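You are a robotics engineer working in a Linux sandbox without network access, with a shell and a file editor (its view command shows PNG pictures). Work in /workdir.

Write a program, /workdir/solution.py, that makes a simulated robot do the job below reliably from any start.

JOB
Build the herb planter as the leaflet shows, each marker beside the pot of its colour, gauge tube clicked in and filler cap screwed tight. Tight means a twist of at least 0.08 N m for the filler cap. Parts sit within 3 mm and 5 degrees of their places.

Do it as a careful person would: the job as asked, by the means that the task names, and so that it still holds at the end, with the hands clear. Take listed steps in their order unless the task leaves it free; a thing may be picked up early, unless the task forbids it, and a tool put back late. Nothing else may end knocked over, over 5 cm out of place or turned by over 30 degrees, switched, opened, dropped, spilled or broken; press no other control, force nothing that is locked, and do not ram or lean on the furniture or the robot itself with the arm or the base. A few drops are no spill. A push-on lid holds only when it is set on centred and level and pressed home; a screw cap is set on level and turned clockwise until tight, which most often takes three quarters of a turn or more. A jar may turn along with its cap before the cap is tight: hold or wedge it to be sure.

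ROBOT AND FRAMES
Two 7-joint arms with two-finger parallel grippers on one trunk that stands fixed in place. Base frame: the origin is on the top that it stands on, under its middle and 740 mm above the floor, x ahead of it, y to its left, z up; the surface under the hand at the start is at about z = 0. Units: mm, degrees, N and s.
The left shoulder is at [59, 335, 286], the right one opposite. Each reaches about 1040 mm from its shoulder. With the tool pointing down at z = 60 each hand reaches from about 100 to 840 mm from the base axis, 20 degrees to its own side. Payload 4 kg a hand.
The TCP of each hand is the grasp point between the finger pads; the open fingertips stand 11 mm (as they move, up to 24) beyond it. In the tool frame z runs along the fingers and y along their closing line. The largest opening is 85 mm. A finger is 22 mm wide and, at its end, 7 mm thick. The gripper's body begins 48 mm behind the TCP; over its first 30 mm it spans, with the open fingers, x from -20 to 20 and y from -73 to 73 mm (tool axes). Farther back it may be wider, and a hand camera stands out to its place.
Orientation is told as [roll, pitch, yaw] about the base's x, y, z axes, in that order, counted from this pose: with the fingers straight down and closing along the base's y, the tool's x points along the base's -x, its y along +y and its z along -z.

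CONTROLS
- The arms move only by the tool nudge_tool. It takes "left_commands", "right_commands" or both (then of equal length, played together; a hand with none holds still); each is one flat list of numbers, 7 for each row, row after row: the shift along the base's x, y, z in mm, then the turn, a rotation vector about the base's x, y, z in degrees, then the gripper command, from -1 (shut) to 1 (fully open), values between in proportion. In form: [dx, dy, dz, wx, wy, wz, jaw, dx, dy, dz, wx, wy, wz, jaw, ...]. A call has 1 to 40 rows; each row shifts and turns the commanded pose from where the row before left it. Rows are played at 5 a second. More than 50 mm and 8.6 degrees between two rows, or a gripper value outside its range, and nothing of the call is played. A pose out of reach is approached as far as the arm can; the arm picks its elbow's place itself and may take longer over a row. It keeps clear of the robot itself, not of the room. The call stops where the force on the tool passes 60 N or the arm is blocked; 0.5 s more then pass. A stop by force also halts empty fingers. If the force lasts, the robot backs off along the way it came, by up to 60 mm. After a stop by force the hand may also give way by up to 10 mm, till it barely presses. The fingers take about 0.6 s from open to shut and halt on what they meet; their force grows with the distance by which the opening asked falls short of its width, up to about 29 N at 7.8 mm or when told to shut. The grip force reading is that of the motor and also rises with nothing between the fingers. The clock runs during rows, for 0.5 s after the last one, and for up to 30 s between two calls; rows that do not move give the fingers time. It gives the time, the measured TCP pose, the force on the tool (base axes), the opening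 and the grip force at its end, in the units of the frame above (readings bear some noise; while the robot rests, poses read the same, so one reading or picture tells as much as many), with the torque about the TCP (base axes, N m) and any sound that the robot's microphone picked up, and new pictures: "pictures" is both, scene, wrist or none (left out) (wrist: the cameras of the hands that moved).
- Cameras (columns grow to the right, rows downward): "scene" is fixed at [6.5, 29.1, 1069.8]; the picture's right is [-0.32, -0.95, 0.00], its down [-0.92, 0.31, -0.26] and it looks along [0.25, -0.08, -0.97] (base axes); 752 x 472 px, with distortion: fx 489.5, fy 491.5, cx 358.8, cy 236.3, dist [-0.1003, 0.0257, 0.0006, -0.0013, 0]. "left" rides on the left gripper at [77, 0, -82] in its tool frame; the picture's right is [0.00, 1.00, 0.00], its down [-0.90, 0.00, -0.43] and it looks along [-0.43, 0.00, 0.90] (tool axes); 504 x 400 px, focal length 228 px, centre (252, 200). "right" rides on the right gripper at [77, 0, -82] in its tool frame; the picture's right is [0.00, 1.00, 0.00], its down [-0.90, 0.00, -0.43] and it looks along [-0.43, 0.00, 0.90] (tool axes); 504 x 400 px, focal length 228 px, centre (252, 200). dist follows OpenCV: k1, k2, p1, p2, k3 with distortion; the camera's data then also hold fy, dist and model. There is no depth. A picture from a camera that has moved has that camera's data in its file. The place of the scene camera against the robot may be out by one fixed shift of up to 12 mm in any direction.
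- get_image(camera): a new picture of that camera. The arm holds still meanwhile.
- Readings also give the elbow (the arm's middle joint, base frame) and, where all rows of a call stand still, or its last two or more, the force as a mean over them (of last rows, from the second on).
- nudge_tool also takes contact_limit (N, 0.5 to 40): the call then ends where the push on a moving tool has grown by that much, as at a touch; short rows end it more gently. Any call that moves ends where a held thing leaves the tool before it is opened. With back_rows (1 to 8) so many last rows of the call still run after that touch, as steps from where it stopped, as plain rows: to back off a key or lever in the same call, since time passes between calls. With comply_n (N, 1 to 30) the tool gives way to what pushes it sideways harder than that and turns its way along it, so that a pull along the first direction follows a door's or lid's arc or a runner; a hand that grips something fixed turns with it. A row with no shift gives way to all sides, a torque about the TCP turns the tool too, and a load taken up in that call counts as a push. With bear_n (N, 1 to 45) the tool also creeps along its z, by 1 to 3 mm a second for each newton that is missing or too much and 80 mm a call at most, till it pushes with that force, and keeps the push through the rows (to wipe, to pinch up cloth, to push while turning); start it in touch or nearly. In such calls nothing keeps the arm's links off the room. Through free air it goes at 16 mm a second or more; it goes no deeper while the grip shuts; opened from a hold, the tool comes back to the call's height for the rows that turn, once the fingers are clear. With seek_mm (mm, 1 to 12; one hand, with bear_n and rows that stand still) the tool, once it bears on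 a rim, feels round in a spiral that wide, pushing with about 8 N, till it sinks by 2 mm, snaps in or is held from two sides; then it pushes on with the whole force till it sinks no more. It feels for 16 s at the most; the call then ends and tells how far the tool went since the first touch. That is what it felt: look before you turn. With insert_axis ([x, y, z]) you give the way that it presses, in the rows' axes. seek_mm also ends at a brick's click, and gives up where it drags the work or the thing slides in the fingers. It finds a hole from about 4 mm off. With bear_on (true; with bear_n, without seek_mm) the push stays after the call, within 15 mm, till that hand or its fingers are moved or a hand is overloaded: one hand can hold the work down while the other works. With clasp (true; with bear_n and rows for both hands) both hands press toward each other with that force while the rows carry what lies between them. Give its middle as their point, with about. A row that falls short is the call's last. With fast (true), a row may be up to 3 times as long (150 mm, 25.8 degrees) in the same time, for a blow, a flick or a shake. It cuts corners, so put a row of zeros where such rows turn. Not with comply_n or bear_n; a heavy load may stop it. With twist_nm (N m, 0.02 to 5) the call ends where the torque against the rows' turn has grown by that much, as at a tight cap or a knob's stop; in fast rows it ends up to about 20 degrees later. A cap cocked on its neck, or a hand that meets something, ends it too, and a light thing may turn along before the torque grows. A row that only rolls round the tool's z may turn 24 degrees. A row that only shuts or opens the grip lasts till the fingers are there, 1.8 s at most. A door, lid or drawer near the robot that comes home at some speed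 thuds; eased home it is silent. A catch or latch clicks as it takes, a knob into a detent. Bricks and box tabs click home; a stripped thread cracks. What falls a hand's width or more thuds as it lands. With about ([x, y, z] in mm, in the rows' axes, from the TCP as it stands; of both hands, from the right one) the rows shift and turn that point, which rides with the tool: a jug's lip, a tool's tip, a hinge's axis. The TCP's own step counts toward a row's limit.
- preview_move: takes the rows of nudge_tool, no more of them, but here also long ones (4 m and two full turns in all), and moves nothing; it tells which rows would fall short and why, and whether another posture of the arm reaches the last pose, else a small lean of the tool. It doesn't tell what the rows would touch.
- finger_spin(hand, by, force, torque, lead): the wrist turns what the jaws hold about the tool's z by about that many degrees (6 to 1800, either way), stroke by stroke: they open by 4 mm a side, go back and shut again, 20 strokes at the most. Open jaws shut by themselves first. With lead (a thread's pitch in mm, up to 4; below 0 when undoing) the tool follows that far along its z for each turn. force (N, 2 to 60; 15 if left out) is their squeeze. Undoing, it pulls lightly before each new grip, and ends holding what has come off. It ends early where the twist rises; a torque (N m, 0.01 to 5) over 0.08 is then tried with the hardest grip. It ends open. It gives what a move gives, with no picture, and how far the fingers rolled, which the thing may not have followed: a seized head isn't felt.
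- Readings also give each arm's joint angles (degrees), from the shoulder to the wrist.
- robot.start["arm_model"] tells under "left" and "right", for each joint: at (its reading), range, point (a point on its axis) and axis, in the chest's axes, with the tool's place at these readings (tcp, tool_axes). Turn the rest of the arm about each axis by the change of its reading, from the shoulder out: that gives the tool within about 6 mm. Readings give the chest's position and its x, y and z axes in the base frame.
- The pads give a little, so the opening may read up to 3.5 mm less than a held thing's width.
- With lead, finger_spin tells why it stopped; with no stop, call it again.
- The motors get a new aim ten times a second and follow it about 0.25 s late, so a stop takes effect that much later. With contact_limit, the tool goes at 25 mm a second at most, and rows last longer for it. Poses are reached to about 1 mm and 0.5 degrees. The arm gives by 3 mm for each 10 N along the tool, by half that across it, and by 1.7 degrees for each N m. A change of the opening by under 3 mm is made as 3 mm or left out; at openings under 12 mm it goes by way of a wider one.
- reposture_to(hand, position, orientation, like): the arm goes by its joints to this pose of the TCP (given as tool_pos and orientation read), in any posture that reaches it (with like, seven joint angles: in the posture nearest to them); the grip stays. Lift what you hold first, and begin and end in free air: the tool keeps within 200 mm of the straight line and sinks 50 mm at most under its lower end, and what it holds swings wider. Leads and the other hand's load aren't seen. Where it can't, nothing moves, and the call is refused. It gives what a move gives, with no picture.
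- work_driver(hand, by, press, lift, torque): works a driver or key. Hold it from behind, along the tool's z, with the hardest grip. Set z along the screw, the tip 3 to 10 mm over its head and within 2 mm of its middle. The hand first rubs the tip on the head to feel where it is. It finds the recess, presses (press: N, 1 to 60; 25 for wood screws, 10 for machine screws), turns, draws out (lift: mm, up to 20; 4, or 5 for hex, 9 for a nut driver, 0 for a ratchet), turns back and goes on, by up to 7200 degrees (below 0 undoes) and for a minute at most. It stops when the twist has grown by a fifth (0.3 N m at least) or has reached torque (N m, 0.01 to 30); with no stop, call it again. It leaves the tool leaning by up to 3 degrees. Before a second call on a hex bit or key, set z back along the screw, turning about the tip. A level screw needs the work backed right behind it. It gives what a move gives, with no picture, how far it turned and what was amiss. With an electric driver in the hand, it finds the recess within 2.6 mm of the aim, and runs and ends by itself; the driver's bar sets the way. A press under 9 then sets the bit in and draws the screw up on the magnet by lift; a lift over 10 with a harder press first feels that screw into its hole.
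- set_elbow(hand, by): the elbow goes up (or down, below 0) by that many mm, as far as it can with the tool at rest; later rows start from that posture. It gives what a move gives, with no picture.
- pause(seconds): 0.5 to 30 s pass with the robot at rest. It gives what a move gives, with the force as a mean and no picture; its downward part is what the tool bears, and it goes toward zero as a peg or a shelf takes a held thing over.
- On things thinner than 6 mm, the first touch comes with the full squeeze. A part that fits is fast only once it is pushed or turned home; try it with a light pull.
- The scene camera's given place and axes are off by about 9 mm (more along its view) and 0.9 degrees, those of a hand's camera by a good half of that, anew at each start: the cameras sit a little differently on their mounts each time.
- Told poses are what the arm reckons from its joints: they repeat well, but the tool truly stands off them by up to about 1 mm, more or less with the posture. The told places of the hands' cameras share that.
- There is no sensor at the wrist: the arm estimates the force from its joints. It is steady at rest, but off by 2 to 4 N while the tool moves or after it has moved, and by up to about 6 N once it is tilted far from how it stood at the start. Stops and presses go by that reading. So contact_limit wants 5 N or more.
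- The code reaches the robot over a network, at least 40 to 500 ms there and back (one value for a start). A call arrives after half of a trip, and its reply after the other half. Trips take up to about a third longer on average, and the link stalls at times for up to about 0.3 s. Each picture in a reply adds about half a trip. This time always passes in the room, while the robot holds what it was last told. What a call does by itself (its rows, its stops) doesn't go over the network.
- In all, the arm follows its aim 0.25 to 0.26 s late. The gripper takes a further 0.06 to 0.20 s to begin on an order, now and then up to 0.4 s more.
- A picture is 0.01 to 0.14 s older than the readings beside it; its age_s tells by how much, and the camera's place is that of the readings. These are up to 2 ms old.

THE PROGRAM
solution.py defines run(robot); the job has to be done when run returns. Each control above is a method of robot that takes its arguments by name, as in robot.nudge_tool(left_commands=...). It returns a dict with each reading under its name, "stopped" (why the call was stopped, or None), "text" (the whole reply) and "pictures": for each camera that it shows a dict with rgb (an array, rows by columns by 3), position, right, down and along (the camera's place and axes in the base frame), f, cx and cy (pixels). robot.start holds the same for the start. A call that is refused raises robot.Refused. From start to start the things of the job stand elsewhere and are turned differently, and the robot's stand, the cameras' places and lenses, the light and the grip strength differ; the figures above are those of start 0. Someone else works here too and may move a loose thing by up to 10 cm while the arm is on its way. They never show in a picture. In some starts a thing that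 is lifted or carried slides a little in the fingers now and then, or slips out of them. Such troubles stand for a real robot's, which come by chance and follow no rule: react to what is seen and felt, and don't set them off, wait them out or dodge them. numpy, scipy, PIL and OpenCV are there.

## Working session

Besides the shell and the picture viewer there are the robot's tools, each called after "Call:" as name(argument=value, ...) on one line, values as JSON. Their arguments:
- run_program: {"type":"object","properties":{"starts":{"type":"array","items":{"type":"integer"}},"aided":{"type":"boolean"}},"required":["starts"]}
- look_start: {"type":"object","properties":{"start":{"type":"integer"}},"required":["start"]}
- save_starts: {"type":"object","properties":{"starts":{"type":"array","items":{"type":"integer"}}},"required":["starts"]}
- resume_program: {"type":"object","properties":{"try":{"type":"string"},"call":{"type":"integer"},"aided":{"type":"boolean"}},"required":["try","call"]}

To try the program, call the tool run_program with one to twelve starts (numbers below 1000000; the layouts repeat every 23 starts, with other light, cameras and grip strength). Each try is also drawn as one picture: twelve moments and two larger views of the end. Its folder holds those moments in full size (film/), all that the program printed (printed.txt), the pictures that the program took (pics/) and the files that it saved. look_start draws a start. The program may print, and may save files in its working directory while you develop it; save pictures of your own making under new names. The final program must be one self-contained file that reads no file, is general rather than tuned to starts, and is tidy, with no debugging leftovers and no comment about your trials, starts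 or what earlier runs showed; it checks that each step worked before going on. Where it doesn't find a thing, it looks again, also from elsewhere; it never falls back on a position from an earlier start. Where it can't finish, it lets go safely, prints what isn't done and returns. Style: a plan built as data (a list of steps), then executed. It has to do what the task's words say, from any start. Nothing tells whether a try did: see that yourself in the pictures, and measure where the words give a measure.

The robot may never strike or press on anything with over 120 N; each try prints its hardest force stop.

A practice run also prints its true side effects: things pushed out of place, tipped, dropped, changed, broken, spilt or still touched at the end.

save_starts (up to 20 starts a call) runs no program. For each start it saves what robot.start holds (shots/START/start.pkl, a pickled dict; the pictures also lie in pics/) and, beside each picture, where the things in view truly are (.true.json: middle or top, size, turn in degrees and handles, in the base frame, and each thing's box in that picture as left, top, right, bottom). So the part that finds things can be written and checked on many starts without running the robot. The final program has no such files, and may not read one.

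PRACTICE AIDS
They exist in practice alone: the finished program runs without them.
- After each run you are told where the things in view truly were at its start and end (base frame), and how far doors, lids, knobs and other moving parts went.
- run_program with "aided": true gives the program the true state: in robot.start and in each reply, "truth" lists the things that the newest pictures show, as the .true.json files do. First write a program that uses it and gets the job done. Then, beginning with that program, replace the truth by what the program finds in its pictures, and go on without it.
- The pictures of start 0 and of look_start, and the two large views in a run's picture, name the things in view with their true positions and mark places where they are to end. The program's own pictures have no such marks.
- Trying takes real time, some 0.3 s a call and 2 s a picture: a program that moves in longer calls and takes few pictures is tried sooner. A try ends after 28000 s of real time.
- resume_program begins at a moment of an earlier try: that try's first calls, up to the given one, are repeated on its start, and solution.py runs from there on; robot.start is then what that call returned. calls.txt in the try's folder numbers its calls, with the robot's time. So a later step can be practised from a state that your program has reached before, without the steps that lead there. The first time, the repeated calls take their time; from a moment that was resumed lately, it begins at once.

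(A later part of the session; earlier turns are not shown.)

```bash
cd /workdir; cat src/30_arm.py src/35_hand.py
```

```text
# ---------------------------------------------------------------- arms

UPPER_ARM, FOREARM, WRIST_TO_TCP = 420.8, 314.4, 309.5
FULL_OPENING = 85.0
MOUNT = Pose(turn([0, -25.5, 0]) @ turn([0, 0, 90]), (77, 0, -82))
PARKED = vec(0, 0, 0, 55, 0, 105, 0)


class Trouble(Exception):
    """A step went wrong in a way that another attempt may mend."""


class Lost(Trouble):
    """A thing is not where it was last seen."""

    def __init__(self, thing, around):
        super().__init__(f"the {thing} was not found")
        self.thing, self.around = thing, around


def camera_pose(picture):
    u, _, vt = np.linalg.svd(np.array([picture["right"], picture["down"], picture["along"]], float).T)
    return Pose(u @ vt, picture["position"])


class Arm:
    """Moves one arm and keeps track of its commanded pose. Joint angles are signed as on the right arm."""

    def __init__(self, robot, name):
        self.robot, self.name = robot, name
        self.side = 1 if name == "left" else -1
        self.signs = vec(-self.side, 1, -self.side, 1, -self.side, 1, -self.side)
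        self.shoulder = vec(60, 330 * self.side, 285.7)
        self.reply = robot.start
        self.opening = FULL_OPENING
        self.aim = self.told()
        self.mount, self.calibrated, self.tint = MOUNT, False, None

    def read(self, what):
        return np.array(self.reply[f"{self.name}_{what}"], float)

    @property
    def width(self):
        return float(self.read("gripper_width"))

    @property
    def joints(self):
        return self.read("joint angles") * self.signs

    def told(self):
        picture = (self.reply.get("pictures") or {}).get(self.name)
        if picture is not None:
            return camera_pose(picture) @ MOUNT.inv()
        spin = Rotation.from_euler("xyz", self.read("orientation"), degrees=True).as_matrix()
        return Pose(spin @ TOOL_DOWN, self.read("tool_pos"))

    def forward(self, q):
        """Elbow, wrist and tool pose at these joint angles."""
        upper = turn([0, 0, q[0]]) @ turn([0, q[1], 0])
        fore = upper @ turn([0, 0, -q[2]]) @ turn([0, q[3], 0])
        hand = fore @ turn([0, 0, -q[4]]) @ turn([0, q[5], 0]) @ turn([0, 0, 180 - q[6]])
        elbow = self.shoulder + UPPER_ARM * upper[:, 2]
        wrist = elbow + FOREARM * fore[:, 2]
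        return elbow, wrist, Pose(hand, wrist + WRIST_TO_TCP * hand[:, 2])

    def inverse(self, tool):
        """Joint angles with the elbow up, and their strain: 0 in easy postures, 1 at the joints' ends."""
        out = tool.p - WRIST_TO_TCP * tool.R[:, 2] - self.shoulder
        span, flat = np.linalg.norm(out), np.hypot(*out[:2])
        bend = np.arccos(np.clip((span ** 2 - UPPER_ARM ** 2 - FOREARM ** 2) / (2 * UPPER_ARM * FOREARM), -1, 1))
        lean = np.arctan2(flat, out[2]) - np.arctan2(FOREARM * np.sin(bend), UPPER_ARM + FOREARM * np.cos(bend))
        q = vec(heading(out), np.degrees(lean), 0, np.degrees(bend), 0, 0, 0)
        M = (turn([0, 0, q[0]]) @ turn([0, q[1] + q[3], 0])).T @ tool.R
        q[4:] = -heading(M[:, 2]), angle_between(M[:, 2], UP), wrap(180 - heading((-M[2, 0], M[2, 1])))
        strain = max(0, (q[3] - 132) / 10, (span - 665) / 50, (q[5] - 92) / 20, (32 - q[5]) / 20,
                     (abs(q[4]) - 55) / 50, (abs(q[6]) - 128) / 37, (abs(q[0]) - 120) / 40, (150 - flat) / 40)
        return q, strain

    def play(self, poses, hold=1, picture=False, **options):
        """Send the tool through the poses, one a row; gives the reason if it was stopped."""
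        poses = list(poses) + [poses[-1] if poses else self.aim] * hold
        jaw = float(np.clip(2 * self.opening / FULL_OPENING - 1, -1, 1))
        for first in range(0, len(poses), 40):
            rows = []
            for pose in poses[first:first + 40]:
                rows += [*(pose.p - self.aim.p), *rotvec_of(pose.R @ self.aim.R.T), jaw]
                self.aim = pose
            if picture and first + 40 >= len(poses):
                options["pictures"] = "wrist"
            self.reply = self.robot.nudge_tool(**{f"{self.name}_commands": [float(x) for x in rows]}, **options)
            if self.reply["stopped"] or "bear_n" in options:
                self.aim = self.told()
                return self.reply["stopped"]
        return None

    def path(self, targets, step=25.0):
        """Poses along straight ways through the targets, with a still one at each corner."""
        poses, last = [], self.aim
        for target in targets:
            spin, shift = rotvec_of(target.R @ last.R.T), target.p - last.p
            count = int(max(1, np.ceil(np.linalg.norm(shift) / step), np.ceil(np.linalg.norm(spin) / 8)))
            poses += poses[-1:] + [Pose(turn(spin * t) @ last.R, last.p + t * shift) for t in np.arange(1, count + 1) / count]
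            last = target
        return poses

    def arrived(self, target):
        if self.reply["stopped"]:
            self.aim = self.told()
            raise Trouble(f"the {self.name} arm was stopped: {self.reply['stopped']}")
        told = self.told()
        if np.linalg.norm(told.p - target.p) > 6 or np.linalg.norm(rotvec_of(told.R @ target.R.T)) > 3:
            self.aim = told
            raise Trouble(f"the {self.name} arm fell short")
        self.aim = target

    def move(self, *targets, step=25.0, picture=False):
        """Go straight from target to target through free air."""
        self.play(self.path(targets, step), 2 if picture else 1, picture)
        self.arrived(targets[-1])

    def feel(self, target, force, step=3.0):
        """Go straight toward target until something pushes back; gives how far above it the tool has stayed."""
        self.play(self.path([target], step), contact_limit=force)
        return self.told().p[2] - target.p[2]

    def swing(self, target):
        """Go by the joints through free air, into the posture with the elbow up."""
        orientation = Rotation.from_matrix(target.R @ TOOL_DOWN).as_euler("xyz", degrees=True)
        self.reply = self.robot.reposture_to(hand=self.name, position=target.p.tolist(), orientation=orientation.tolist(),
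                                             like=(self.inverse(target)[0] * self.signs).tolist())
        self.arrived(target)

    def grip(self, opening):
        self.opening = float(np.clip(opening, 0, FULL_OPENING))
        self.play([], hold=2)
        return self.width

    def picture(self):
        if self.name not in (self.reply.get("pictures") or {}):
            self.reply = {**self.reply, **self.robot.get_image(camera=self.name)}
        return self.reply["pictures"][self.name]


# ---------------------------------------------------------------- hand

def fingertip(opening):
    """How far the fingertips stand beyond the TCP."""
    return 11 + 54 * (np.sqrt(1 - ((opening / 2 - 5.1) / 57.15) ** 2) - 0.756)


def hand_pieces(opening):
    """The gripper as frustums along the tool's z; each end is (z, x from, x to, y from, y to)."""
    tip, half = fingertip(opening), opening / 2
    finger = [((tip, -11, 11, half, half + 7), (tip - 7, -11, 11, half, half + 7)),
              ((tip - 7, -11, 11, half, half + 12), (tip - 42, -13, 13, half, half + 15)),
              ((tip - 42, -18, 18, max(half - 4, 1), half + 24), (tip - 55, -18, 18, max(half - 8, 1), half + 34)),
              ((tip - 55, -18, 18, max(half - 8, 1), half + 34), (-72, -20, 20, 5, 72)),
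              ((-72, -20, 20, 0, 72), (-95, -20, 20, 0, 60))]
    mirrored = [tuple((z, x0, x1, -y1, -y0) for z, x0, x1, y0, y1 in ends) for ends in finger]
    return finger + mirrored + [((-70, -32, 32, -40, 40), (-160, -40, 40, -42, 42))]


CAMERA_BODY = ((-72, 35, 98, -48, 48), (-135, 35, 112, -48, 48))


@functools.lru_cache(None)
def hand_points(opening):
    """Points all over the gripper and its camera, in the tool's frame."""
    points = []
    for ends in hand_pieces(opening) + [CAMERA_BODY]:
        step = 7 if ends[0][0] > -30 else 14
        for z, x0, x1, y0, y1 in np.linspace(*ends, int((ends[0][0] - ends[1][0]) / step / 1.5) + 2):
            xs, ys = np.meshgrid(np.linspace(x0, x1, int((x1 - x0) / step) + 2), np.linspace(y0, y1, int((y1 - y0) / step) + 2))
            points.append(np.c_[xs.ravel(), ys.ravel(), np.full(xs.size, z)])
    return np.vstack(points)
```

```bash
cd /workdir; cat src/40_sight.py src/45_search.py
```

```text
# ---------------------------------------------------------------- pictures

EDGE_BINS = 8
TABLE_TINT = vec(0.19, 0.02)
# hue in the plane of warmth and greenness, its leeway, and the saturation from which it begins and is full
HUES = {"green": (85, 25, 0.1, 0.2), "purple": (-105, 20, 0.1, 0.2), "yellow": (18, 6.5, 0.3, 0.5),
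        "orange": (-3, 6, 0.4, 0.55), "red": (-17, 7, 0.28, 0.5), "blue": (180, 25, 0.25, 0.45),
        "wood": (4, 9, 0.26, 0.33)}


def sample(image, uv):
    grid = uv.reshape(-1, uv.shape[-2], 2).astype(np.float32)
    return cv2.remap(image, grid, None, cv2.INTER_LINEAR, borderMode=cv2.BORDER_CONSTANT).reshape(*uv.shape[:-1], -1)


def ramp(x, low, high):
    return np.clip((x - low) / (high - low), 0, 1)


class View:
    """One picture of a hand's camera, with its edges and colours."""

    def __init__(self, arm, picture):
        self.arm, self.opening = arm, arm.width
        self.tool = camera_pose(picture) @ MOUNT.inv()
        self.focal, self.centre = picture["f"], vec(picture["cx"] - 0.5, picture["cy"] - 0.5)
        self.rgb = np.asarray(picture["rgb"], np.float32)
        red, green, blue = cv2.split(cv2.GaussianBlur(self.rgb / vec(1.18, 1.03, 0.84).astype(np.float32), (0, 0), 0.7))
        light = (red + green + blue) / 3
        planes = np.dstack([light, red - blue, 1.3 * green - 0.65 * (red + blue)])
        self.gx, self.gy = cv2.Sobel(planes, cv2.CV_32F, 1, 0) / 8, cv2.Sobel(planes, cv2.CV_32F, 0, 1) / 8
        level = cv2.GaussianBlur(light, (0, 0), 3) + 40
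        grain = np.median((np.sqrt((self.gx ** 2 + self.gy ** 2).sum(2)) / level)[:220])
        self.faint = level * max(0.012, 1.6 * grain)
        self.cache, self.narrowed = {}, None

    @property
    def camera(self):
        return self.tool @ self.arm.mount

    def pixels(self, local):
        return local[..., :2] / np.maximum(local[..., 2:], 1) * self.focal + self.centre

    def project(self, points):
        return self.pixels(self.camera.inv()(points))

    def cached(self, key, make):
        if key not in self.cache:
            self.cache[key] = make()
        return self.cache[key]

    @property
    def clear(self):
        """1 where the picture is not covered by the hand's own fingers."""
        def make():
            mask = np.zeros(self.rgb.shape[:2], np.uint8)
            for ends in hand_pieces(self.opening):
                corners = [(x, y, max(z, -100)) for z, x0, x1, y0, y1 in ends for x in (x0, x1) for y in (y0, y1)]
                uv = np.clip(self.pixels(self.arm.mount.inv()(corners)), -3000, 3000)
                cv2.fillConvexPoly(mask, cv2.convexHull(np.int32(uv)), 1)
            mask = 1 - cv2.dilate(mask, np.ones((7, 7) if self.arm.calibrated else (45, 45), np.uint8))
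            mask[:3] = mask[-36:] = mask[:, :3] = mask[:, -3:] = 0
            return mask
        return self.cached(("clear", self.arm.calibrated), make) if self.narrowed is None else self.narrowed

    def lookup(self, local):
        """Rows and columns of points in the camera's frame; those outside land on the border."""
        uv = np.rint(self.pixels(local))
        height, width = self.rgb.shape[:2]
        return np.clip(uv[..., 1], 0, height - 1).astype(int), np.clip(uv[..., 0], 0, width - 1).astype(int)

    def shows(self, points):
        return self.clear[self.lookup(self.camera.inv()(points))] > 0

    def edge_maps(self, slack):
        """For each direction, how surely an edge runs within slack pixels."""
        def make():
            xx, yy, xy = (self.gx ** 2).sum(2), (self.gy ** 2).sum(2), (self.gx * self.gy).sum(2)
            power = np.hypot(xx - yy, 2 * xy) + 1e-6
            sure = 255 * power / (power + 2 * self.faint ** 2)
            disc = cv2.getStructuringElement(cv2.MORPH_ELLIPSE, (2 * slack + 1,) * 2)
            aligned = [ramp(((xx - yy) * np.cos(a) + 2 * xy * np.sin(a)) / power, 0.5, 0.9)
                       for a in np.arange(EDGE_BINS) * 2 * np.pi / EDGE_BINS]
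            return np.array([cv2.dilate(np.uint8(sure * part), disc) for part in aligned])
        return self.cached(("edges", slack), make)

    def chroma(self):
        """Warmth (red against blue) and greenness of each pixel."""
        def make():
            red, green, blue = cv2.split(np.log(cv2.GaussianBlur(self.rgb, (0, 0), 0.8) + 6))
            return np.dstack([red - blue, green - (red + blue) / 2])
        return self.cached("chroma", make)

    def colour_map(self, colour):
        """How well each pixel fits a colour, from 0 to 1; the table's own colour sets the white."""
        def make():
            warm, green = cv2.split(self.chroma() - (self.arm.tint - TABLE_TINT).astype(np.float32))
            if colour == "pale":
                return (1 - ramp(warm, 0.09, 0.17)) * ramp(warm, -0.3, -0.2) * (1 - ramp(np.abs(green), 0.06, 0.12))
            if colour == "felt":
                around = cv2.medianBlur(np.uint8(np.clip(128 + 400 * warm, 0, 255)), 41) / np.float32(400) - 0.32
                return ((0.3 + 0.7 * ramp(np.abs(around - warm), 0.01, 0.05)) * (1 - ramp(np.abs(warm - 0.1), 0.08, 0.16))
                        * (1 - ramp(np.abs(green), 0.06, 0.12)))
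            hue, near, weak, strong = HUES[colour]
            off = np.abs(wrap(np.degrees(np.arctan2(green, warm)) - hue))
            return ramp(np.hypot(warm, green), weak, strong) * (1 - ramp(off, near, 2 * near))
        return self.cached(colour, make)

    def without(self, placed_shapes):
        """The same view with whatever these shapes cover left out."""
        mask = self.clear.copy()
        for shape, pose in placed_shapes:
            for lump in shape.lumps():
                local = self.camera.inv()(pose(lump))
                if local[:, 2].min() > 20:
                    hull = cv2.convexHull(np.int32(np.clip(self.pixels(local), -3000, 3000)))
                    cv2.fillConvexPoly(mask, hull, 0)
                    cv2.polylines(mask, [hull], True, 0, 3)
        view = copy.copy(self)
        view.narrowed = mask
        return view

    def nearest_edges(self, uv, normals, radius):
        """For each pixel, the way along its normal to the likeliest edge, and how sure that edge is."""
        steps = np.arange(-radius - 1, radius + 1.01, 0.5)
        probes = uv[:, None] + steps[None, :, None] * normals[:, None]
        gx, gy = sample(self.gx, probes), sample(self.gy, probes)
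        nx, ny = normals[:, None, :1], normals[:, None, 1:]
        across, along = np.linalg.norm(gx * nx + gy * ny, axis=2), np.linalg.norm(gx * ny - gy * nx, axis=2)
        strength = np.maximum(across - along, 0)[:, 1:-1] / (sample(self.faint, uv[None])[0] + 1e-3)
        sure = strength ** 2 / (strength ** 2 + 1) * ((across[:, 1:-1] >= across[:, :-2]) & (across[:, 1:-1] > across[:, 2:]))
        best = (sure * (1 + 0.1 * np.minimum(strength, 5)) * np.exp(-(steps[1:-1] / radius) ** 2)).argmax(1)
        rows = np.arange(len(uv))
        a, b, c = across[rows, best], across[rows, best + 1], across[rows, best + 2]
        return steps[best + 1] + 0.25 * np.clip((a - c) / np.minimum(a - 2 * b + c, -1e-6), -1, 1), sure[rows, best]


# ---------------------------------------------------------------- fitting shapes to pictures

def seen_outline(shape, pose, view, blockers=()):
    """The edge points of a shape that the camera faces, in the camera's frame, and their normals in the picture."""
    camera = view.camera
    eye = pose.inv()(camera.p)
    points, tangents = shape.outline(eye)
    keep = ~shape.hides(points, eye)
    for other, placed in blockers:
        keep &= ~other.hides((placed.inv() @ pose)(points), placed.inv()(camera.p), skin=-1.0)
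    local = camera.inv() @ pose
    points, tangents = local(points[keep]), tangents[keep] @ local.R.T
    run = unit(tangents[:, :2] - points[:, :2] * tangents[:, 2:] / np.maximum(points[:, 2:], 1))
    return points, np.c_[-run[:, 1], run[:, 0]]


def edge_terms(shape, pose, view, radius, blockers):
    """Pixel gaps between a shape's edges and the picture's, their weights, and how they change with the points."""
    points, normals = seen_outline(shape, pose, view, blockers)
    keep = view.clear[view.lookup(points)] > 0
    points, normals = points[keep], normals[keep]
    if not len(points):
        return points, points, np.zeros(0), np.zeros(0)
    gaps, weights = view.nearest_edges(view.pixels(points), normals, radius)
    slopes = view.focal / points[:, 2:] * np.c_[normals, -(normals * points[:, :2]).sum(1) / points[:, 2]]
    return points, slopes, gaps, weights


def robust_step(slopes, gaps, weights, radius, offset, spread):
    """The change of the unknowns that closes the gaps best, given how far they already are from their prior."""
    step = np.zeros(len(spread))
    for _ in range(5):
        weighted = slopes * (weights / (1 + ((gaps - slopes @ step) / (0.4 * radius)) ** 2) ** 2)[:, None]
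        step = np.linalg.solve(slopes.T @ weighted + np.diag(spread ** -2.0), weighted.T @ gaps - offset / spread ** 2)
    return step


def nudged(pose, change, pivot, axes):
    """A pose turned about its own point pivot and shifted; change is in mm and degrees along axes."""
    spin = turn(axes @ change[3:])
    return Pose(spin @ pose.R, pose(pivot) + axes @ change[:3] - spin @ pose.R @ pivot)


def refine(shape, pose, views, spread, radii=(5, 3, 2, 1.5, 1.5), blockers=(), axes=np.eye(3), pivot=np.zeros(3)):
    """Fit a shape's pose to the pictures' edges. Gives the pose and the share of its edges that were found."""
    spread, offset, support = np.maximum(vec(*spread), 1e-3), np.zeros(6), 0.0
    for radius in radii:
        rows, gaps, weights = [], [], []
        for view in views:
            points, slopes, gap, weight = edge_terms(shape, pose, view, radius, blockers)
            camera = view.camera
            slopes = slopes @ camera.R.T
            rows.append(np.c_[slopes @ axes, np.radians(np.cross(camera(points) - pose(pivot), slopes)) @ axes])
            gaps.append(gap)
            weights.append(weight)
        rows, gaps, weights = np.vstack(rows), np.concatenate(gaps), np.concatenate(weights)
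        step = robust_step(rows, gaps, weights, radius, offset, spread)
        pose, offset = nudged(pose, step, pivot, axes), offset + step
        support = float((weights * np.exp(-((gaps - rows @ step) / 1.3) ** 2)).sum() / (len(gaps) + 8))
    return pose, support


def edge_scores(shape, pose, shifts, views, step):
    """How well the pictures' edges bear out a shape at each of the shifts from pose, which lie step mm apart."""
    total, count = np.zeros(len(shifts)), np.zeros(len(shifts))
    tiles = np.floor(shifts[:, :2] / 100) @ (1, 1000)
    for tile in np.unique(tiles):
        inside = np.nonzero(tiles == tile)[0]
        middle = shifts[inside].mean(0)
        for view in views:
            points, normals = seen_outline(shape, pose.shifted(middle), view)
            thin = slice(None, None, len(points) // 90 + 1)
            points, normals = points[thin], normals[thin]
            depth = np.median(points[:, 2])
            if depth < 40:
                continue
            bins = np.rint(np.arctan2(normals[:, 1], normals[:, 0]) * EDGE_BINS / np.pi).astype(int) % EDGE_BINS
            rows, columns = view.lookup(points[None] + ((shifts[inside] - middle) @ view.camera.R)[:, None])
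            shown = view.clear[rows, columns]
            slack = int(min(0.55 * step * view.focal / depth, 5))
            total[inside] += (view.edge_maps(slack)[bins, rows, columns] * shown).sum(1) / (255 * len(points))
            count[inside] += shown.mean(1)
    return total / (count + 0.25)


def grid(x0, x1, y0, y1, step):
    xs, ys = np.meshgrid(np.arange(x0, x1 + 1e-6, step), np.arange(y0, y1 + 1e-6, step))
    return np.c_[xs.ravel(), ys.ravel(), np.zeros(xs.size)]


# ---------------------------------------------------------------- where the cameras truly sit

def seat_roughly(arm, kind, pose, views):
    """Shift the camera on its hand until the pictures agree on where a large thing stands; gives that pose."""
    shifts = np.vstack([grid(-21, 21, -21, 21, 3) + UP * z for z in range(-15, 16, 5)])
    rows, gaps, weights, turns = [], [], [], []
    for view in views:
        if view.shows(pose(kind.spots)).mean() > 0.5:
            start = pose.shifted(shifts[edge_scores(kind.shape, pose, shifts, [view], 4).argmax()])
            own, support = refine(kind.shape, start, [view], (4, 4, 4, 0, 0, 2))
            rows.append(np.c_[-view.camera.R, np.eye(3)[:, :2]])
            gaps.append(own.p - pose.p * (1, 1, 0))
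            weights += [support ** 2] * 3
            turns.append(wrap(own.yaw - pose.yaw))
    if len(rows) < 2:
        raise Trouble(f"the {arm.name} camera has not seen enough of the {kind.name}")
    step = robust_step(np.vstack(rows), np.concatenate(gaps), np.array(weights), 20, np.zeros(5), np.full(5, 10.0))
    arm.mount, arm.calibrated = arm.mount.shifted(arm.mount.R @ step[:3]), True
    return upright(*pose.p[:2] + step[3:], 0, pose.yaw + np.median(turns))


def seat_finely(arm, placed_shapes, views, radii):
    """Fit the camera's seat on its hand together with shapes that stand on the table; gives their poses."""
    shapes, poses = map(list, zip(*placed_shapes))
    spread = vec(4, 4, 4, 0.7, 0.7, 0.7, *[4, 4, 2] * len(shapes))
    offset = np.zeros(len(spread))
    for radius in radii:
        rows, gaps, weights = [], [], []
        for view, (i, shape) in itertools.product(views, enumerate(shapes)):
            others = [placed for k, placed in enumerate(placed_shapes) if k != i]
            points, slopes, gap, weight = edge_terms(shape, poses[i], view, radius, others)
            outer = slopes @ view.camera.R.T
            row = np.zeros((len(gap), len(spread)))
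            row[:, :6] = -np.c_[slopes, np.radians(np.cross(points, slopes))]
            row[:, 6 + 3 * i:9 + 3 * i] = np.c_[outer[:, :2], np.radians(np.cross(view.camera(points) - poses[i].p, outer)[:, 2])]
            rows.append(row)
            gaps.append(gap)
            weights.append(weight)
        step = robust_step(np.vstack(rows), np.concatenate(gaps), np.concatenate(weights), radius, offset, spread)
        offset += step
        arm.mount = arm.mount @ Pose(turn(step[3:6]), step[:3])
        poses = [upright(*pose.p[:2] + change[:2], 0, pose.yaw + change[2]) for pose, change in zip(poses, step[6:].reshape(-1, 3))]
    return poses


# ---------------------------------------------------------------- looking for parts

def colour_scores(colour, points, shifts, views):
    """How well the pictures show a colour at the points, for each of the shifts."""
    total, count = np.zeros(len(shifts)), np.zeros(len(shifts))
    for view in views:
        camera = view.camera
        where = view.lookup(camera.inv()(points)[None] + (shifts @ camera.R)[:, None])
        shown = view.clear[where]
        total += (view.colour_map(colour)[where] * shown).mean(1)
        count += shown.mean(1)
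    return total / (count + 0.1)


def edge_share(shape, pose, views, blockers=()):
    """The share of a shape's edges that the pictures show."""
    found = total = 0.0
    for view in views:
        _, _, gaps, weights = edge_terms(shape, pose, view, 2, blockers)
        found += (weights * np.exp(-(gaps / 1.5) ** 2)).sum()
        total += len(gaps)
    return found / (total + 12)


def judge(kind, colour, pose, views, blockers=()):
    """How surely a part is at this pose, from 0 to 1."""
    tint = colour_scores(colour, pose(kind.spots), np.zeros((1, 3)), views)[0]
    return edge_share(kind.shape, pose, views, blockers) * float(ramp(tint, 0.1, 0.7))


def resting_poses(kind, standing=True, lying=False):
    """Ways that a part may rest, in groups that differ by a turn only, each with its core over the origin."""
    ways = [(0, kind.core, kind.period)] if standing else []
    ways += [(tilt, height, 360) for tilt, height in kind.lying if lying]
    reach = np.linalg.norm(np.vstack(kind.shape.lumps()) - kind.pivot, axis=1)
    for tilt, height, period in ways:
        stride = np.degrees(1.5 * kind.step / np.median(reach[reach > np.median(reach) - 1e-6]))
        spins = [turn([0, 0, yaw]) @ turn([tilt, 0, 0]) for yaw in np.arange(0, max(period, 1), min(stride, 15))]
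        yield [Pose(R, UP * height - R @ kind.pivot) for R in spins]


def search(kind, colour, views, places, count=1, standing=True, lying=False, blockers=()):
    """The likeliest poses of a part whose core is over one of the places, best first, each with its score."""
    rough = []
    for group in resting_poses(kind, standing, lying):
        telling = group[0](kind.spots if len(group) == 1 else kind.pivot[None])
        near = places[colour_scores(colour, telling, places, views) > 0.35]
        for pose in group:
            tints = colour_scores(colour, pose(kind.spots), near, views)
            best = np.argsort(-tints)[:min((tints > 0.35).sum(), 12000 // len(group))]
            shifts, tints = near[best], tints[best]
            if len(shifts):
                scores = edge_scores(kind.shape, pose, shifts, views, kind.step) * np.sqrt(tints)
                rough += [(scores[i], pose, shifts[i]) for i in np.argsort(-scores)[:40 * count]]
    picked = []
    for _, pose, shift in sorted(rough, key=lambda entry: -entry[0]):
        if len(picked) < 3 + 3 * count and not any(
                np.linalg.norm(shift - near) < 5 * kind.step and np.trace(pose.R @ other.R.T) > 2.7 for other, near in picked):
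            picked.append((pose, shift))
    results = []
    for pose, shift in picked:
        spin = 8 if kind.period or pose.tilt > 1 else 0
        pose, _ = refine(kind.shape, pose.shifted(shift), views, (4, 4, 2, 0, 0, spin), (4, 3, 2, 1.5), blockers, pivot=kind.pivot)
        results.append((judge(kind, colour, pose, views, blockers), pose))
    distinct = []
    for score, pose in sorted(results, key=lambda entry: -entry[0]):
        if all(np.linalg.norm(pose(kind.pivot) - other(kind.pivot)) > 7 * kind.step for _, other in distinct):
            distinct.append((score, pose))
    return distinct
```

```bash
cd /workdir; cat src/50_room.py src/55_table.py src/60_bench.py
```

```text
# ---------------------------------------------------------------- the room and ways through it

CELL, MAP_CORNER, MAP_CELLS = 2.0, vec(-400, -1200), (750, 1200)
WALL = 3000.0
RISES = (0, 20, 40, 60, 80, 110, 150, 210, 280)


class Relief:
    """How high things stand over each spot of the table."""

    def __init__(self, table, placed_shapes, least=0.0):
        self.heights = np.full(MAP_CELLS, least, np.float32)
        self.grown = {}
        for lump in Shape().cone(0, 400, 52, at=(60, 330)).cone(0, 400, 52, at=(60, -330)).box(0, WALL, 190, 40, (-210, 0)).lumps():
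            self.add(lump)
        self.heights[:, :self.cells(table(vec(0, -600, 0)))[1]] = WALL
        self.heights[:self.cells(vec(-200, 0))[0]] = WALL
        self.heights[self.cells(table(vec(420, 0, 0)))[0]:] = np.maximum(self.heights[-1], 230)
        for shape, pose in placed_shapes:
            for lump in shape.lumps():
                self.add(pose(lump))

    @staticmethod
    def cells(points):
        index = np.clip(np.rint((points[..., :2] - MAP_CORNER) / CELL), 0, np.subtract(MAP_CELLS, 1)).astype(int)
        return index[..., 0], index[..., 1]

    def add(self, lump):
        rows, columns = self.cells(lump)
        patch = self.heights[rows.min():rows.max() + 1, columns.min():columns.max() + 1]
        inside = np.zeros(patch.shape, np.uint8)
        cv2.fillConvexPoly(inside, cv2.convexHull(np.int32(np.c_[columns - columns.min(), rows - rows.min()])), 1)
        np.maximum(patch, inside * np.float32(lump[:, 2].max()), out=patch)

    def headroom(self, points, margin):
        """How far each point is above all that stands within margin of it."""
        if margin not in self.grown:
            size = 2 * int(round(margin / CELL)) + 1
            self.grown[margin] = cv2.dilate(self.heights, cv2.getStructuringElement(
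                cv2.MORPH_ELLIPSE if margin < 30 else cv2.MORPH_RECT, (size, size)))
        return points[..., 2] - self.grown[margin][self.cells(points)]


def bones(arm, joints):
    """Points along the arm from the shoulder to the fingers; it is about 50 mm thick round them."""
    elbow, wrist, tool = arm.forward(joints)
    chain = [arm.shoulder, elbow, wrist, tool(vec(0, 0, -120))]
    t = np.linspace(0, 1, 9)[:, None]
    hand = tool([[70, 0, -100], [0, 30, -60], [0, -30, -60], [0, 0, -20]])
    return np.vstack([a + t * (b - a) for a, b in zip(chain, chain[1:])] + [hand])


class Mover:
    """Takes the hands from place to place, clear of the things on the table and of each other."""

    def __init__(self, robot):
        self.robot = robot
        self.arms = [Arm(robot, name) for name in ("right", "left")]

    def other(self, arm):
        return self.arms[arm is self.arms[0]]

    def arm_fits(self, arm, joints, relief, other_joints=PARKED):
        own = bones(arm, joints)
        gap = np.linalg.norm(own[:, None] - bones(self.other(arm), other_joints), axis=2).min()
        return gap > 125 and relief.headroom(own[12:27], 52).min() > 52 and relief.headroom(own[4:12], 70).min() > -400

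    def is_free(self, arm, joints, relief, load=()):
        tool = arm.forward(joints)[2]
        points = np.vstack([hand_points(round(arm.width))[::3], *load])
        return (relief.headroom(tool(points), 20).min() > 15
                and self.arm_fits(arm, joints, relief, self.other(arm).joints))

    def way_is_free(self, arm, start, end, relief, load):
        steps = np.linspace(start, end, int(np.abs((end - start) * vec(1, 1, 1, 1, .5, .7, .3)).max() / 2) + 3)
        return all(self.is_free(arm, joints, relief, load) for joints in steps[1:-1])

    def swing(self, arm, target, depth=0):
        """Go by the joints; a way that the robot refuses is taken in halves."""
        try:
            arm.swing(target)
        except self.robot.Refused as refusal:
            if depth == 2:
                raise Trouble(f"the {arm.name} arm refused a move: {refusal}") from refusal
            self.swing(arm, arm.forward((arm.joints + arm.inverse(target)[0]) / 2)[2], depth + 1)
            self.swing(arm, target, depth + 1)

    def travel(self, arm, target, relief, load=()):
        """Go up as far as needed, across, and down to target. load holds points of what the hand carries."""
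        near = np.linalg.norm((target.p - arm.aim.p)[:2]) < 160 and np.trace(target.R @ arm.aim.R.T) > 2.9
        for up, down in sorted(itertools.product(RISES, repeat=2), key=sum):
            start, end = arm.aim.raised(up), target.raised(down)
            first, (last, strain) = arm.inverse(start)[0] if up else arm.joints, arm.inverse(end)
            if (strain < 1.3 and self.is_free(arm, first, relief, load) and self.is_free(arm, last, relief, load)
                    and self.way_is_free(arm, first, last, relief, load)):
                if near:
                    return arm.move(*[start] * (up > 0), *[end] * (down > 0), target, picture=True)
                if up:
                    arm.move(start)
                self.swing(arm, end)
                return arm.move(target, picture=True) if down else None
        raise Trouble(f"the {arm.name} arm has no free way")

    def viewpoint(self, arm, spot, distance, relief, dislike=lambda yaw: 0):
        """The easiest pose from which the hand's camera looks down on spot, if there is one."""
        options = []
        for yaw, pitch in itertools.product(range(0, 360, 15), (10, -5, 25, -20, 40)):
            R = tool_pose((0, 0, 0), yaw, pitch).R
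            pose = Pose(R, spot - R @ (distance * turn([0, -10, 0])[:, 2] + arm.mount.p))
            joints, strain = arm.inverse(pose)
            if strain < 0.9:
                cost = 2 * strain + abs(pitch - 10) / 25 + np.abs(joints - arm.joints).max() / 300 + dislike(yaw)
                options.append((cost, pose, joints))
        for _, pose, joints in sorted(options, key=lambda option: option[0]):
            if relief.headroom(pose(hand_points(85)), 28).min() > 22 and self.arm_fits(arm, joints, relief):
                return pose
        return None


def find_furniture(views):
    """The table and the leaflet that stands on it, from pictures that overlook them."""
    shifts = grid(300, 360, -400, 400, 8)
    table = Pose(p=shifts[edge_scores(TABLE, Pose(), shifts, views, 16).argmax()])
    table, _ = refine(TABLE, table, views, (20, 20, 0, 0, 0, 0))
    shifts = grid(100, 300, -200, 200, 8) + table.p
    leaning = [Pose(turn([0, 0, yaw]) @ turn([0, 30, 0])) for yaw in range(-8, 9, 2)]
    scores = np.array([edge_scores(LEAFLET, pose, shifts, views, 12) for pose in leaning])
    which, where = np.unravel_index(scores.argmax(), scores.shape)
    leaflet, _ = refine(LEAFLET, leaning[which].shifted(shifts[where]), views, (20, 20, 0, 0, 0, 3))
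    return table, leaflet


# ---------------------------------------------------------------- what stands where

TALLEST_PART = 85.0


@dataclass(eq=False)
class Thing:
    kind: Kind
    colour: str
    place: Pose = None          # in the base frame, or in its host's; None while it is held or not yet seen
    host: "Thing" = None
    built: bool = False

    @property
    def pose(self):
        return self.place if self.host is None else self.host.pose @ self.place

    def __str__(self):
        return f"{self.colour} {self.kind.name}" if self.colour in POT_HOLES else self.kind.name


class Bench(Mover):
    """Knows the things on the table, and looks for them."""

    def __init__(self, robot, things):
        super().__init__(robot)
        self.things = things
        self.table = self.leaflet = None

    def shapes(self, *left_out):
        known = [thing for thing in self.things if thing.place is not None and thing not in left_out]
        return [(LEAFLET, self.leaflet), (STAND, Pose())] + [(thing.kind.shape, thing.pose) for thing in known]

    def relief(self, *left_out):
        return Relief(self.table, self.shapes(*left_out))

    def skyline(self):
        """The relief for ways across the table, on which a part may stand anywhere."""
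        return Relief(self.table, self.shapes(), TALLEST_PART)

    def look(self, arm):
        return View(arm, arm.picture())

    def take_turn(self, arm):
        """Get the other arm out of this one's way."""
        other = self.other(arm)
        if np.abs(other.joints - PARKED).max() > 8:
            self.travel(other, other.forward(PARKED)[2], self.skyline())

    def visit(self, arm, spot, distance, dislike=lambda yaw: 0):
        """Views of spot from above: one, or none where the arm cannot get there."""
        relief = self.skyline()
        pose = self.viewpoint(arm, spot, distance, relief, dislike)
        if pose is None:
            return []
        try:
            self.take_turn(arm)
            self.travel(arm, pose, relief)
        except Trouble as trouble:  #dbg:except Trouble:
            log("   visit:", trouble)  #dbg
            return []
        mark(arm, "visit")  #dbg
        return [self.look(arm)]

    def sweep(self, stagger=1):
        """Views of the whole table."""
        stations = [self.table(vec(5 + 80 * stagger * (-1) ** i, y, 0)) for i, y in enumerate(range(-480, 481, 120))]
        views = []
        for arm in self.arms:
            for spot in sorted((spot for spot in stations if (spot[1] > 0) == (arm.side > 0)), key=lambda spot: -abs(spot[1])):
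                views += self.visit(arm, spot, 330, lambda yaw: abs(wrap(yaw - 90, 180)) / 30)
        return views

    def circle_round(self, arm, pose):
        """Views of a large thing from four sides and from near and far."""
        views, used = [], []
        for distance, aside in ((190, 50), (290, -50), (190, -50), (240, 50)):
            views += self.visit(arm, pose(vec(aside, 0, 30)), distance,
                                lambda yaw: sum(max(0, 85 - abs(wrap(yaw - other))) for other in used) / 10)
            used.append(heading(arm.aim.R[:, 1]) - 90)
        return views

    def places(self, step, around=None, reach=120):
        """Spots on the table, all over it or near a point."""
        spots = self.table(grid(-395, 395, -590, 590, step))
        return spots if around is None else spots[np.linalg.norm((spots - around)[:, :2], axis=1) < reach]

    def gather(self, things, views, around=None, reach=120):
        """Look for things in what the others leave free of the pictures; gives those that were not surely seen."""
        racks = [thing for thing in self.things if thing.kind in (FLOAT_RACK, MARKER_RACK)]
        doubtful = []
        for (kind, colour), group in itertools.groupby(things, lambda thing: (thing.kind, thing.colour)):
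            group = list(group)
            others = self.shapes(*group, *(() if group[0] in racks else racks))
            free, places = [view.without(others) for view in views], self.places(kind.step, around, reach)
            found = search(kind, colour, free, places, len(group), lying=kind in (TUBE, MARKER))
            if kind.lying and sum(score > kind.sure for score, _ in found) < len(group):
                found = search(kind, colour, free, places, len(group), lying=True)
            log("   gather", group[0], ' | '.join('%.2f %s %.0f %.0f' % (s, p.p, p.yaw, p.tilt) for s, p in found[:len(group) + 1]))  #dbg
            for thing, (score, pose) in zip(group, found + [(0, None)] * len(group)):
                if score > kind.sure or (thing.place is None and score > 0.6 * kind.sure):
                    thing.place = pose
                if score <= kind.sure:
                    doubtful.append(thing)
        return doubtful

    def survey(self):
        """Find the furniture, the cameras' true seats and all the things."""
        for arm in self.arms:
            arm.move(arm.aim.raised(max(0, 330 - arm.aim.p[2])))
        for arm in self.arms:
            self.swing(arm, arm.forward(PARKED)[2])
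        for arm in self.arms: mark(arm, "park")  #dbg
        overview = [self.look(arm) for arm in self.arms]
        self.table, self.leaflet = find_furniture(overview)
        views = self.sweep()
        spots = self.table(grid(-250, 150, -550, 550, 10))
        for arm in self.arms:
            arm.tint = np.median(np.vstack([sample(view.chroma(), view.project(spots)[None])[0][view.shows(spots)]
                                            for view in overview + views if view.arm is arm]), 0)
        tank = self.things[0]
        if self.gather([tank], views):
            views += self.sweep(-1)
            if self.gather([tank], views):
                raise Trouble("the tank was not found")
        for arm in self.arms[::-1]:
            views += self.circle_round(arm, tank.pose)
        own = {arm: [view for view in views if view.arm is arm] for arm in self.arms}
        for arm in self.arms:
            tank.place = seat_roughly(arm, TANK, tank.pose, own[arm])
            tank.place, = seat_finely(arm, [(TANK.shape, tank.pose)], own[arm], (4, 3, 3, 2, 2, 1.5))
            log("  seat", arm.name, seat(arm), arm.tint)  #dbg
        large = [thing for thing in self.things if thing.kind in (TANK, DECK, POT, CAP)]
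        unseen = self.gather(large, views)
        for arm in self.arms:
            seat_finely(arm, [(thing.kind.shape, upright(*thing.pose.p[:2], 0, thing.pose.yaw)) for thing in large
                              if thing not in unseen and thing.pose.tilt < 30], own[arm], (4, 3, 3, 2, 2, 2, 1.5, 1.5))
            log("  seat", arm.name, seat(arm))  #dbg
        doubtful = self.gather([thing for thing in self.things if thing in unseen or thing not in large], views)
        if doubtful:
            self.gather(doubtful, views + self.sweep(-1))
        snap("survey", views, self.shapes()[2:], 1)  #dbg
```

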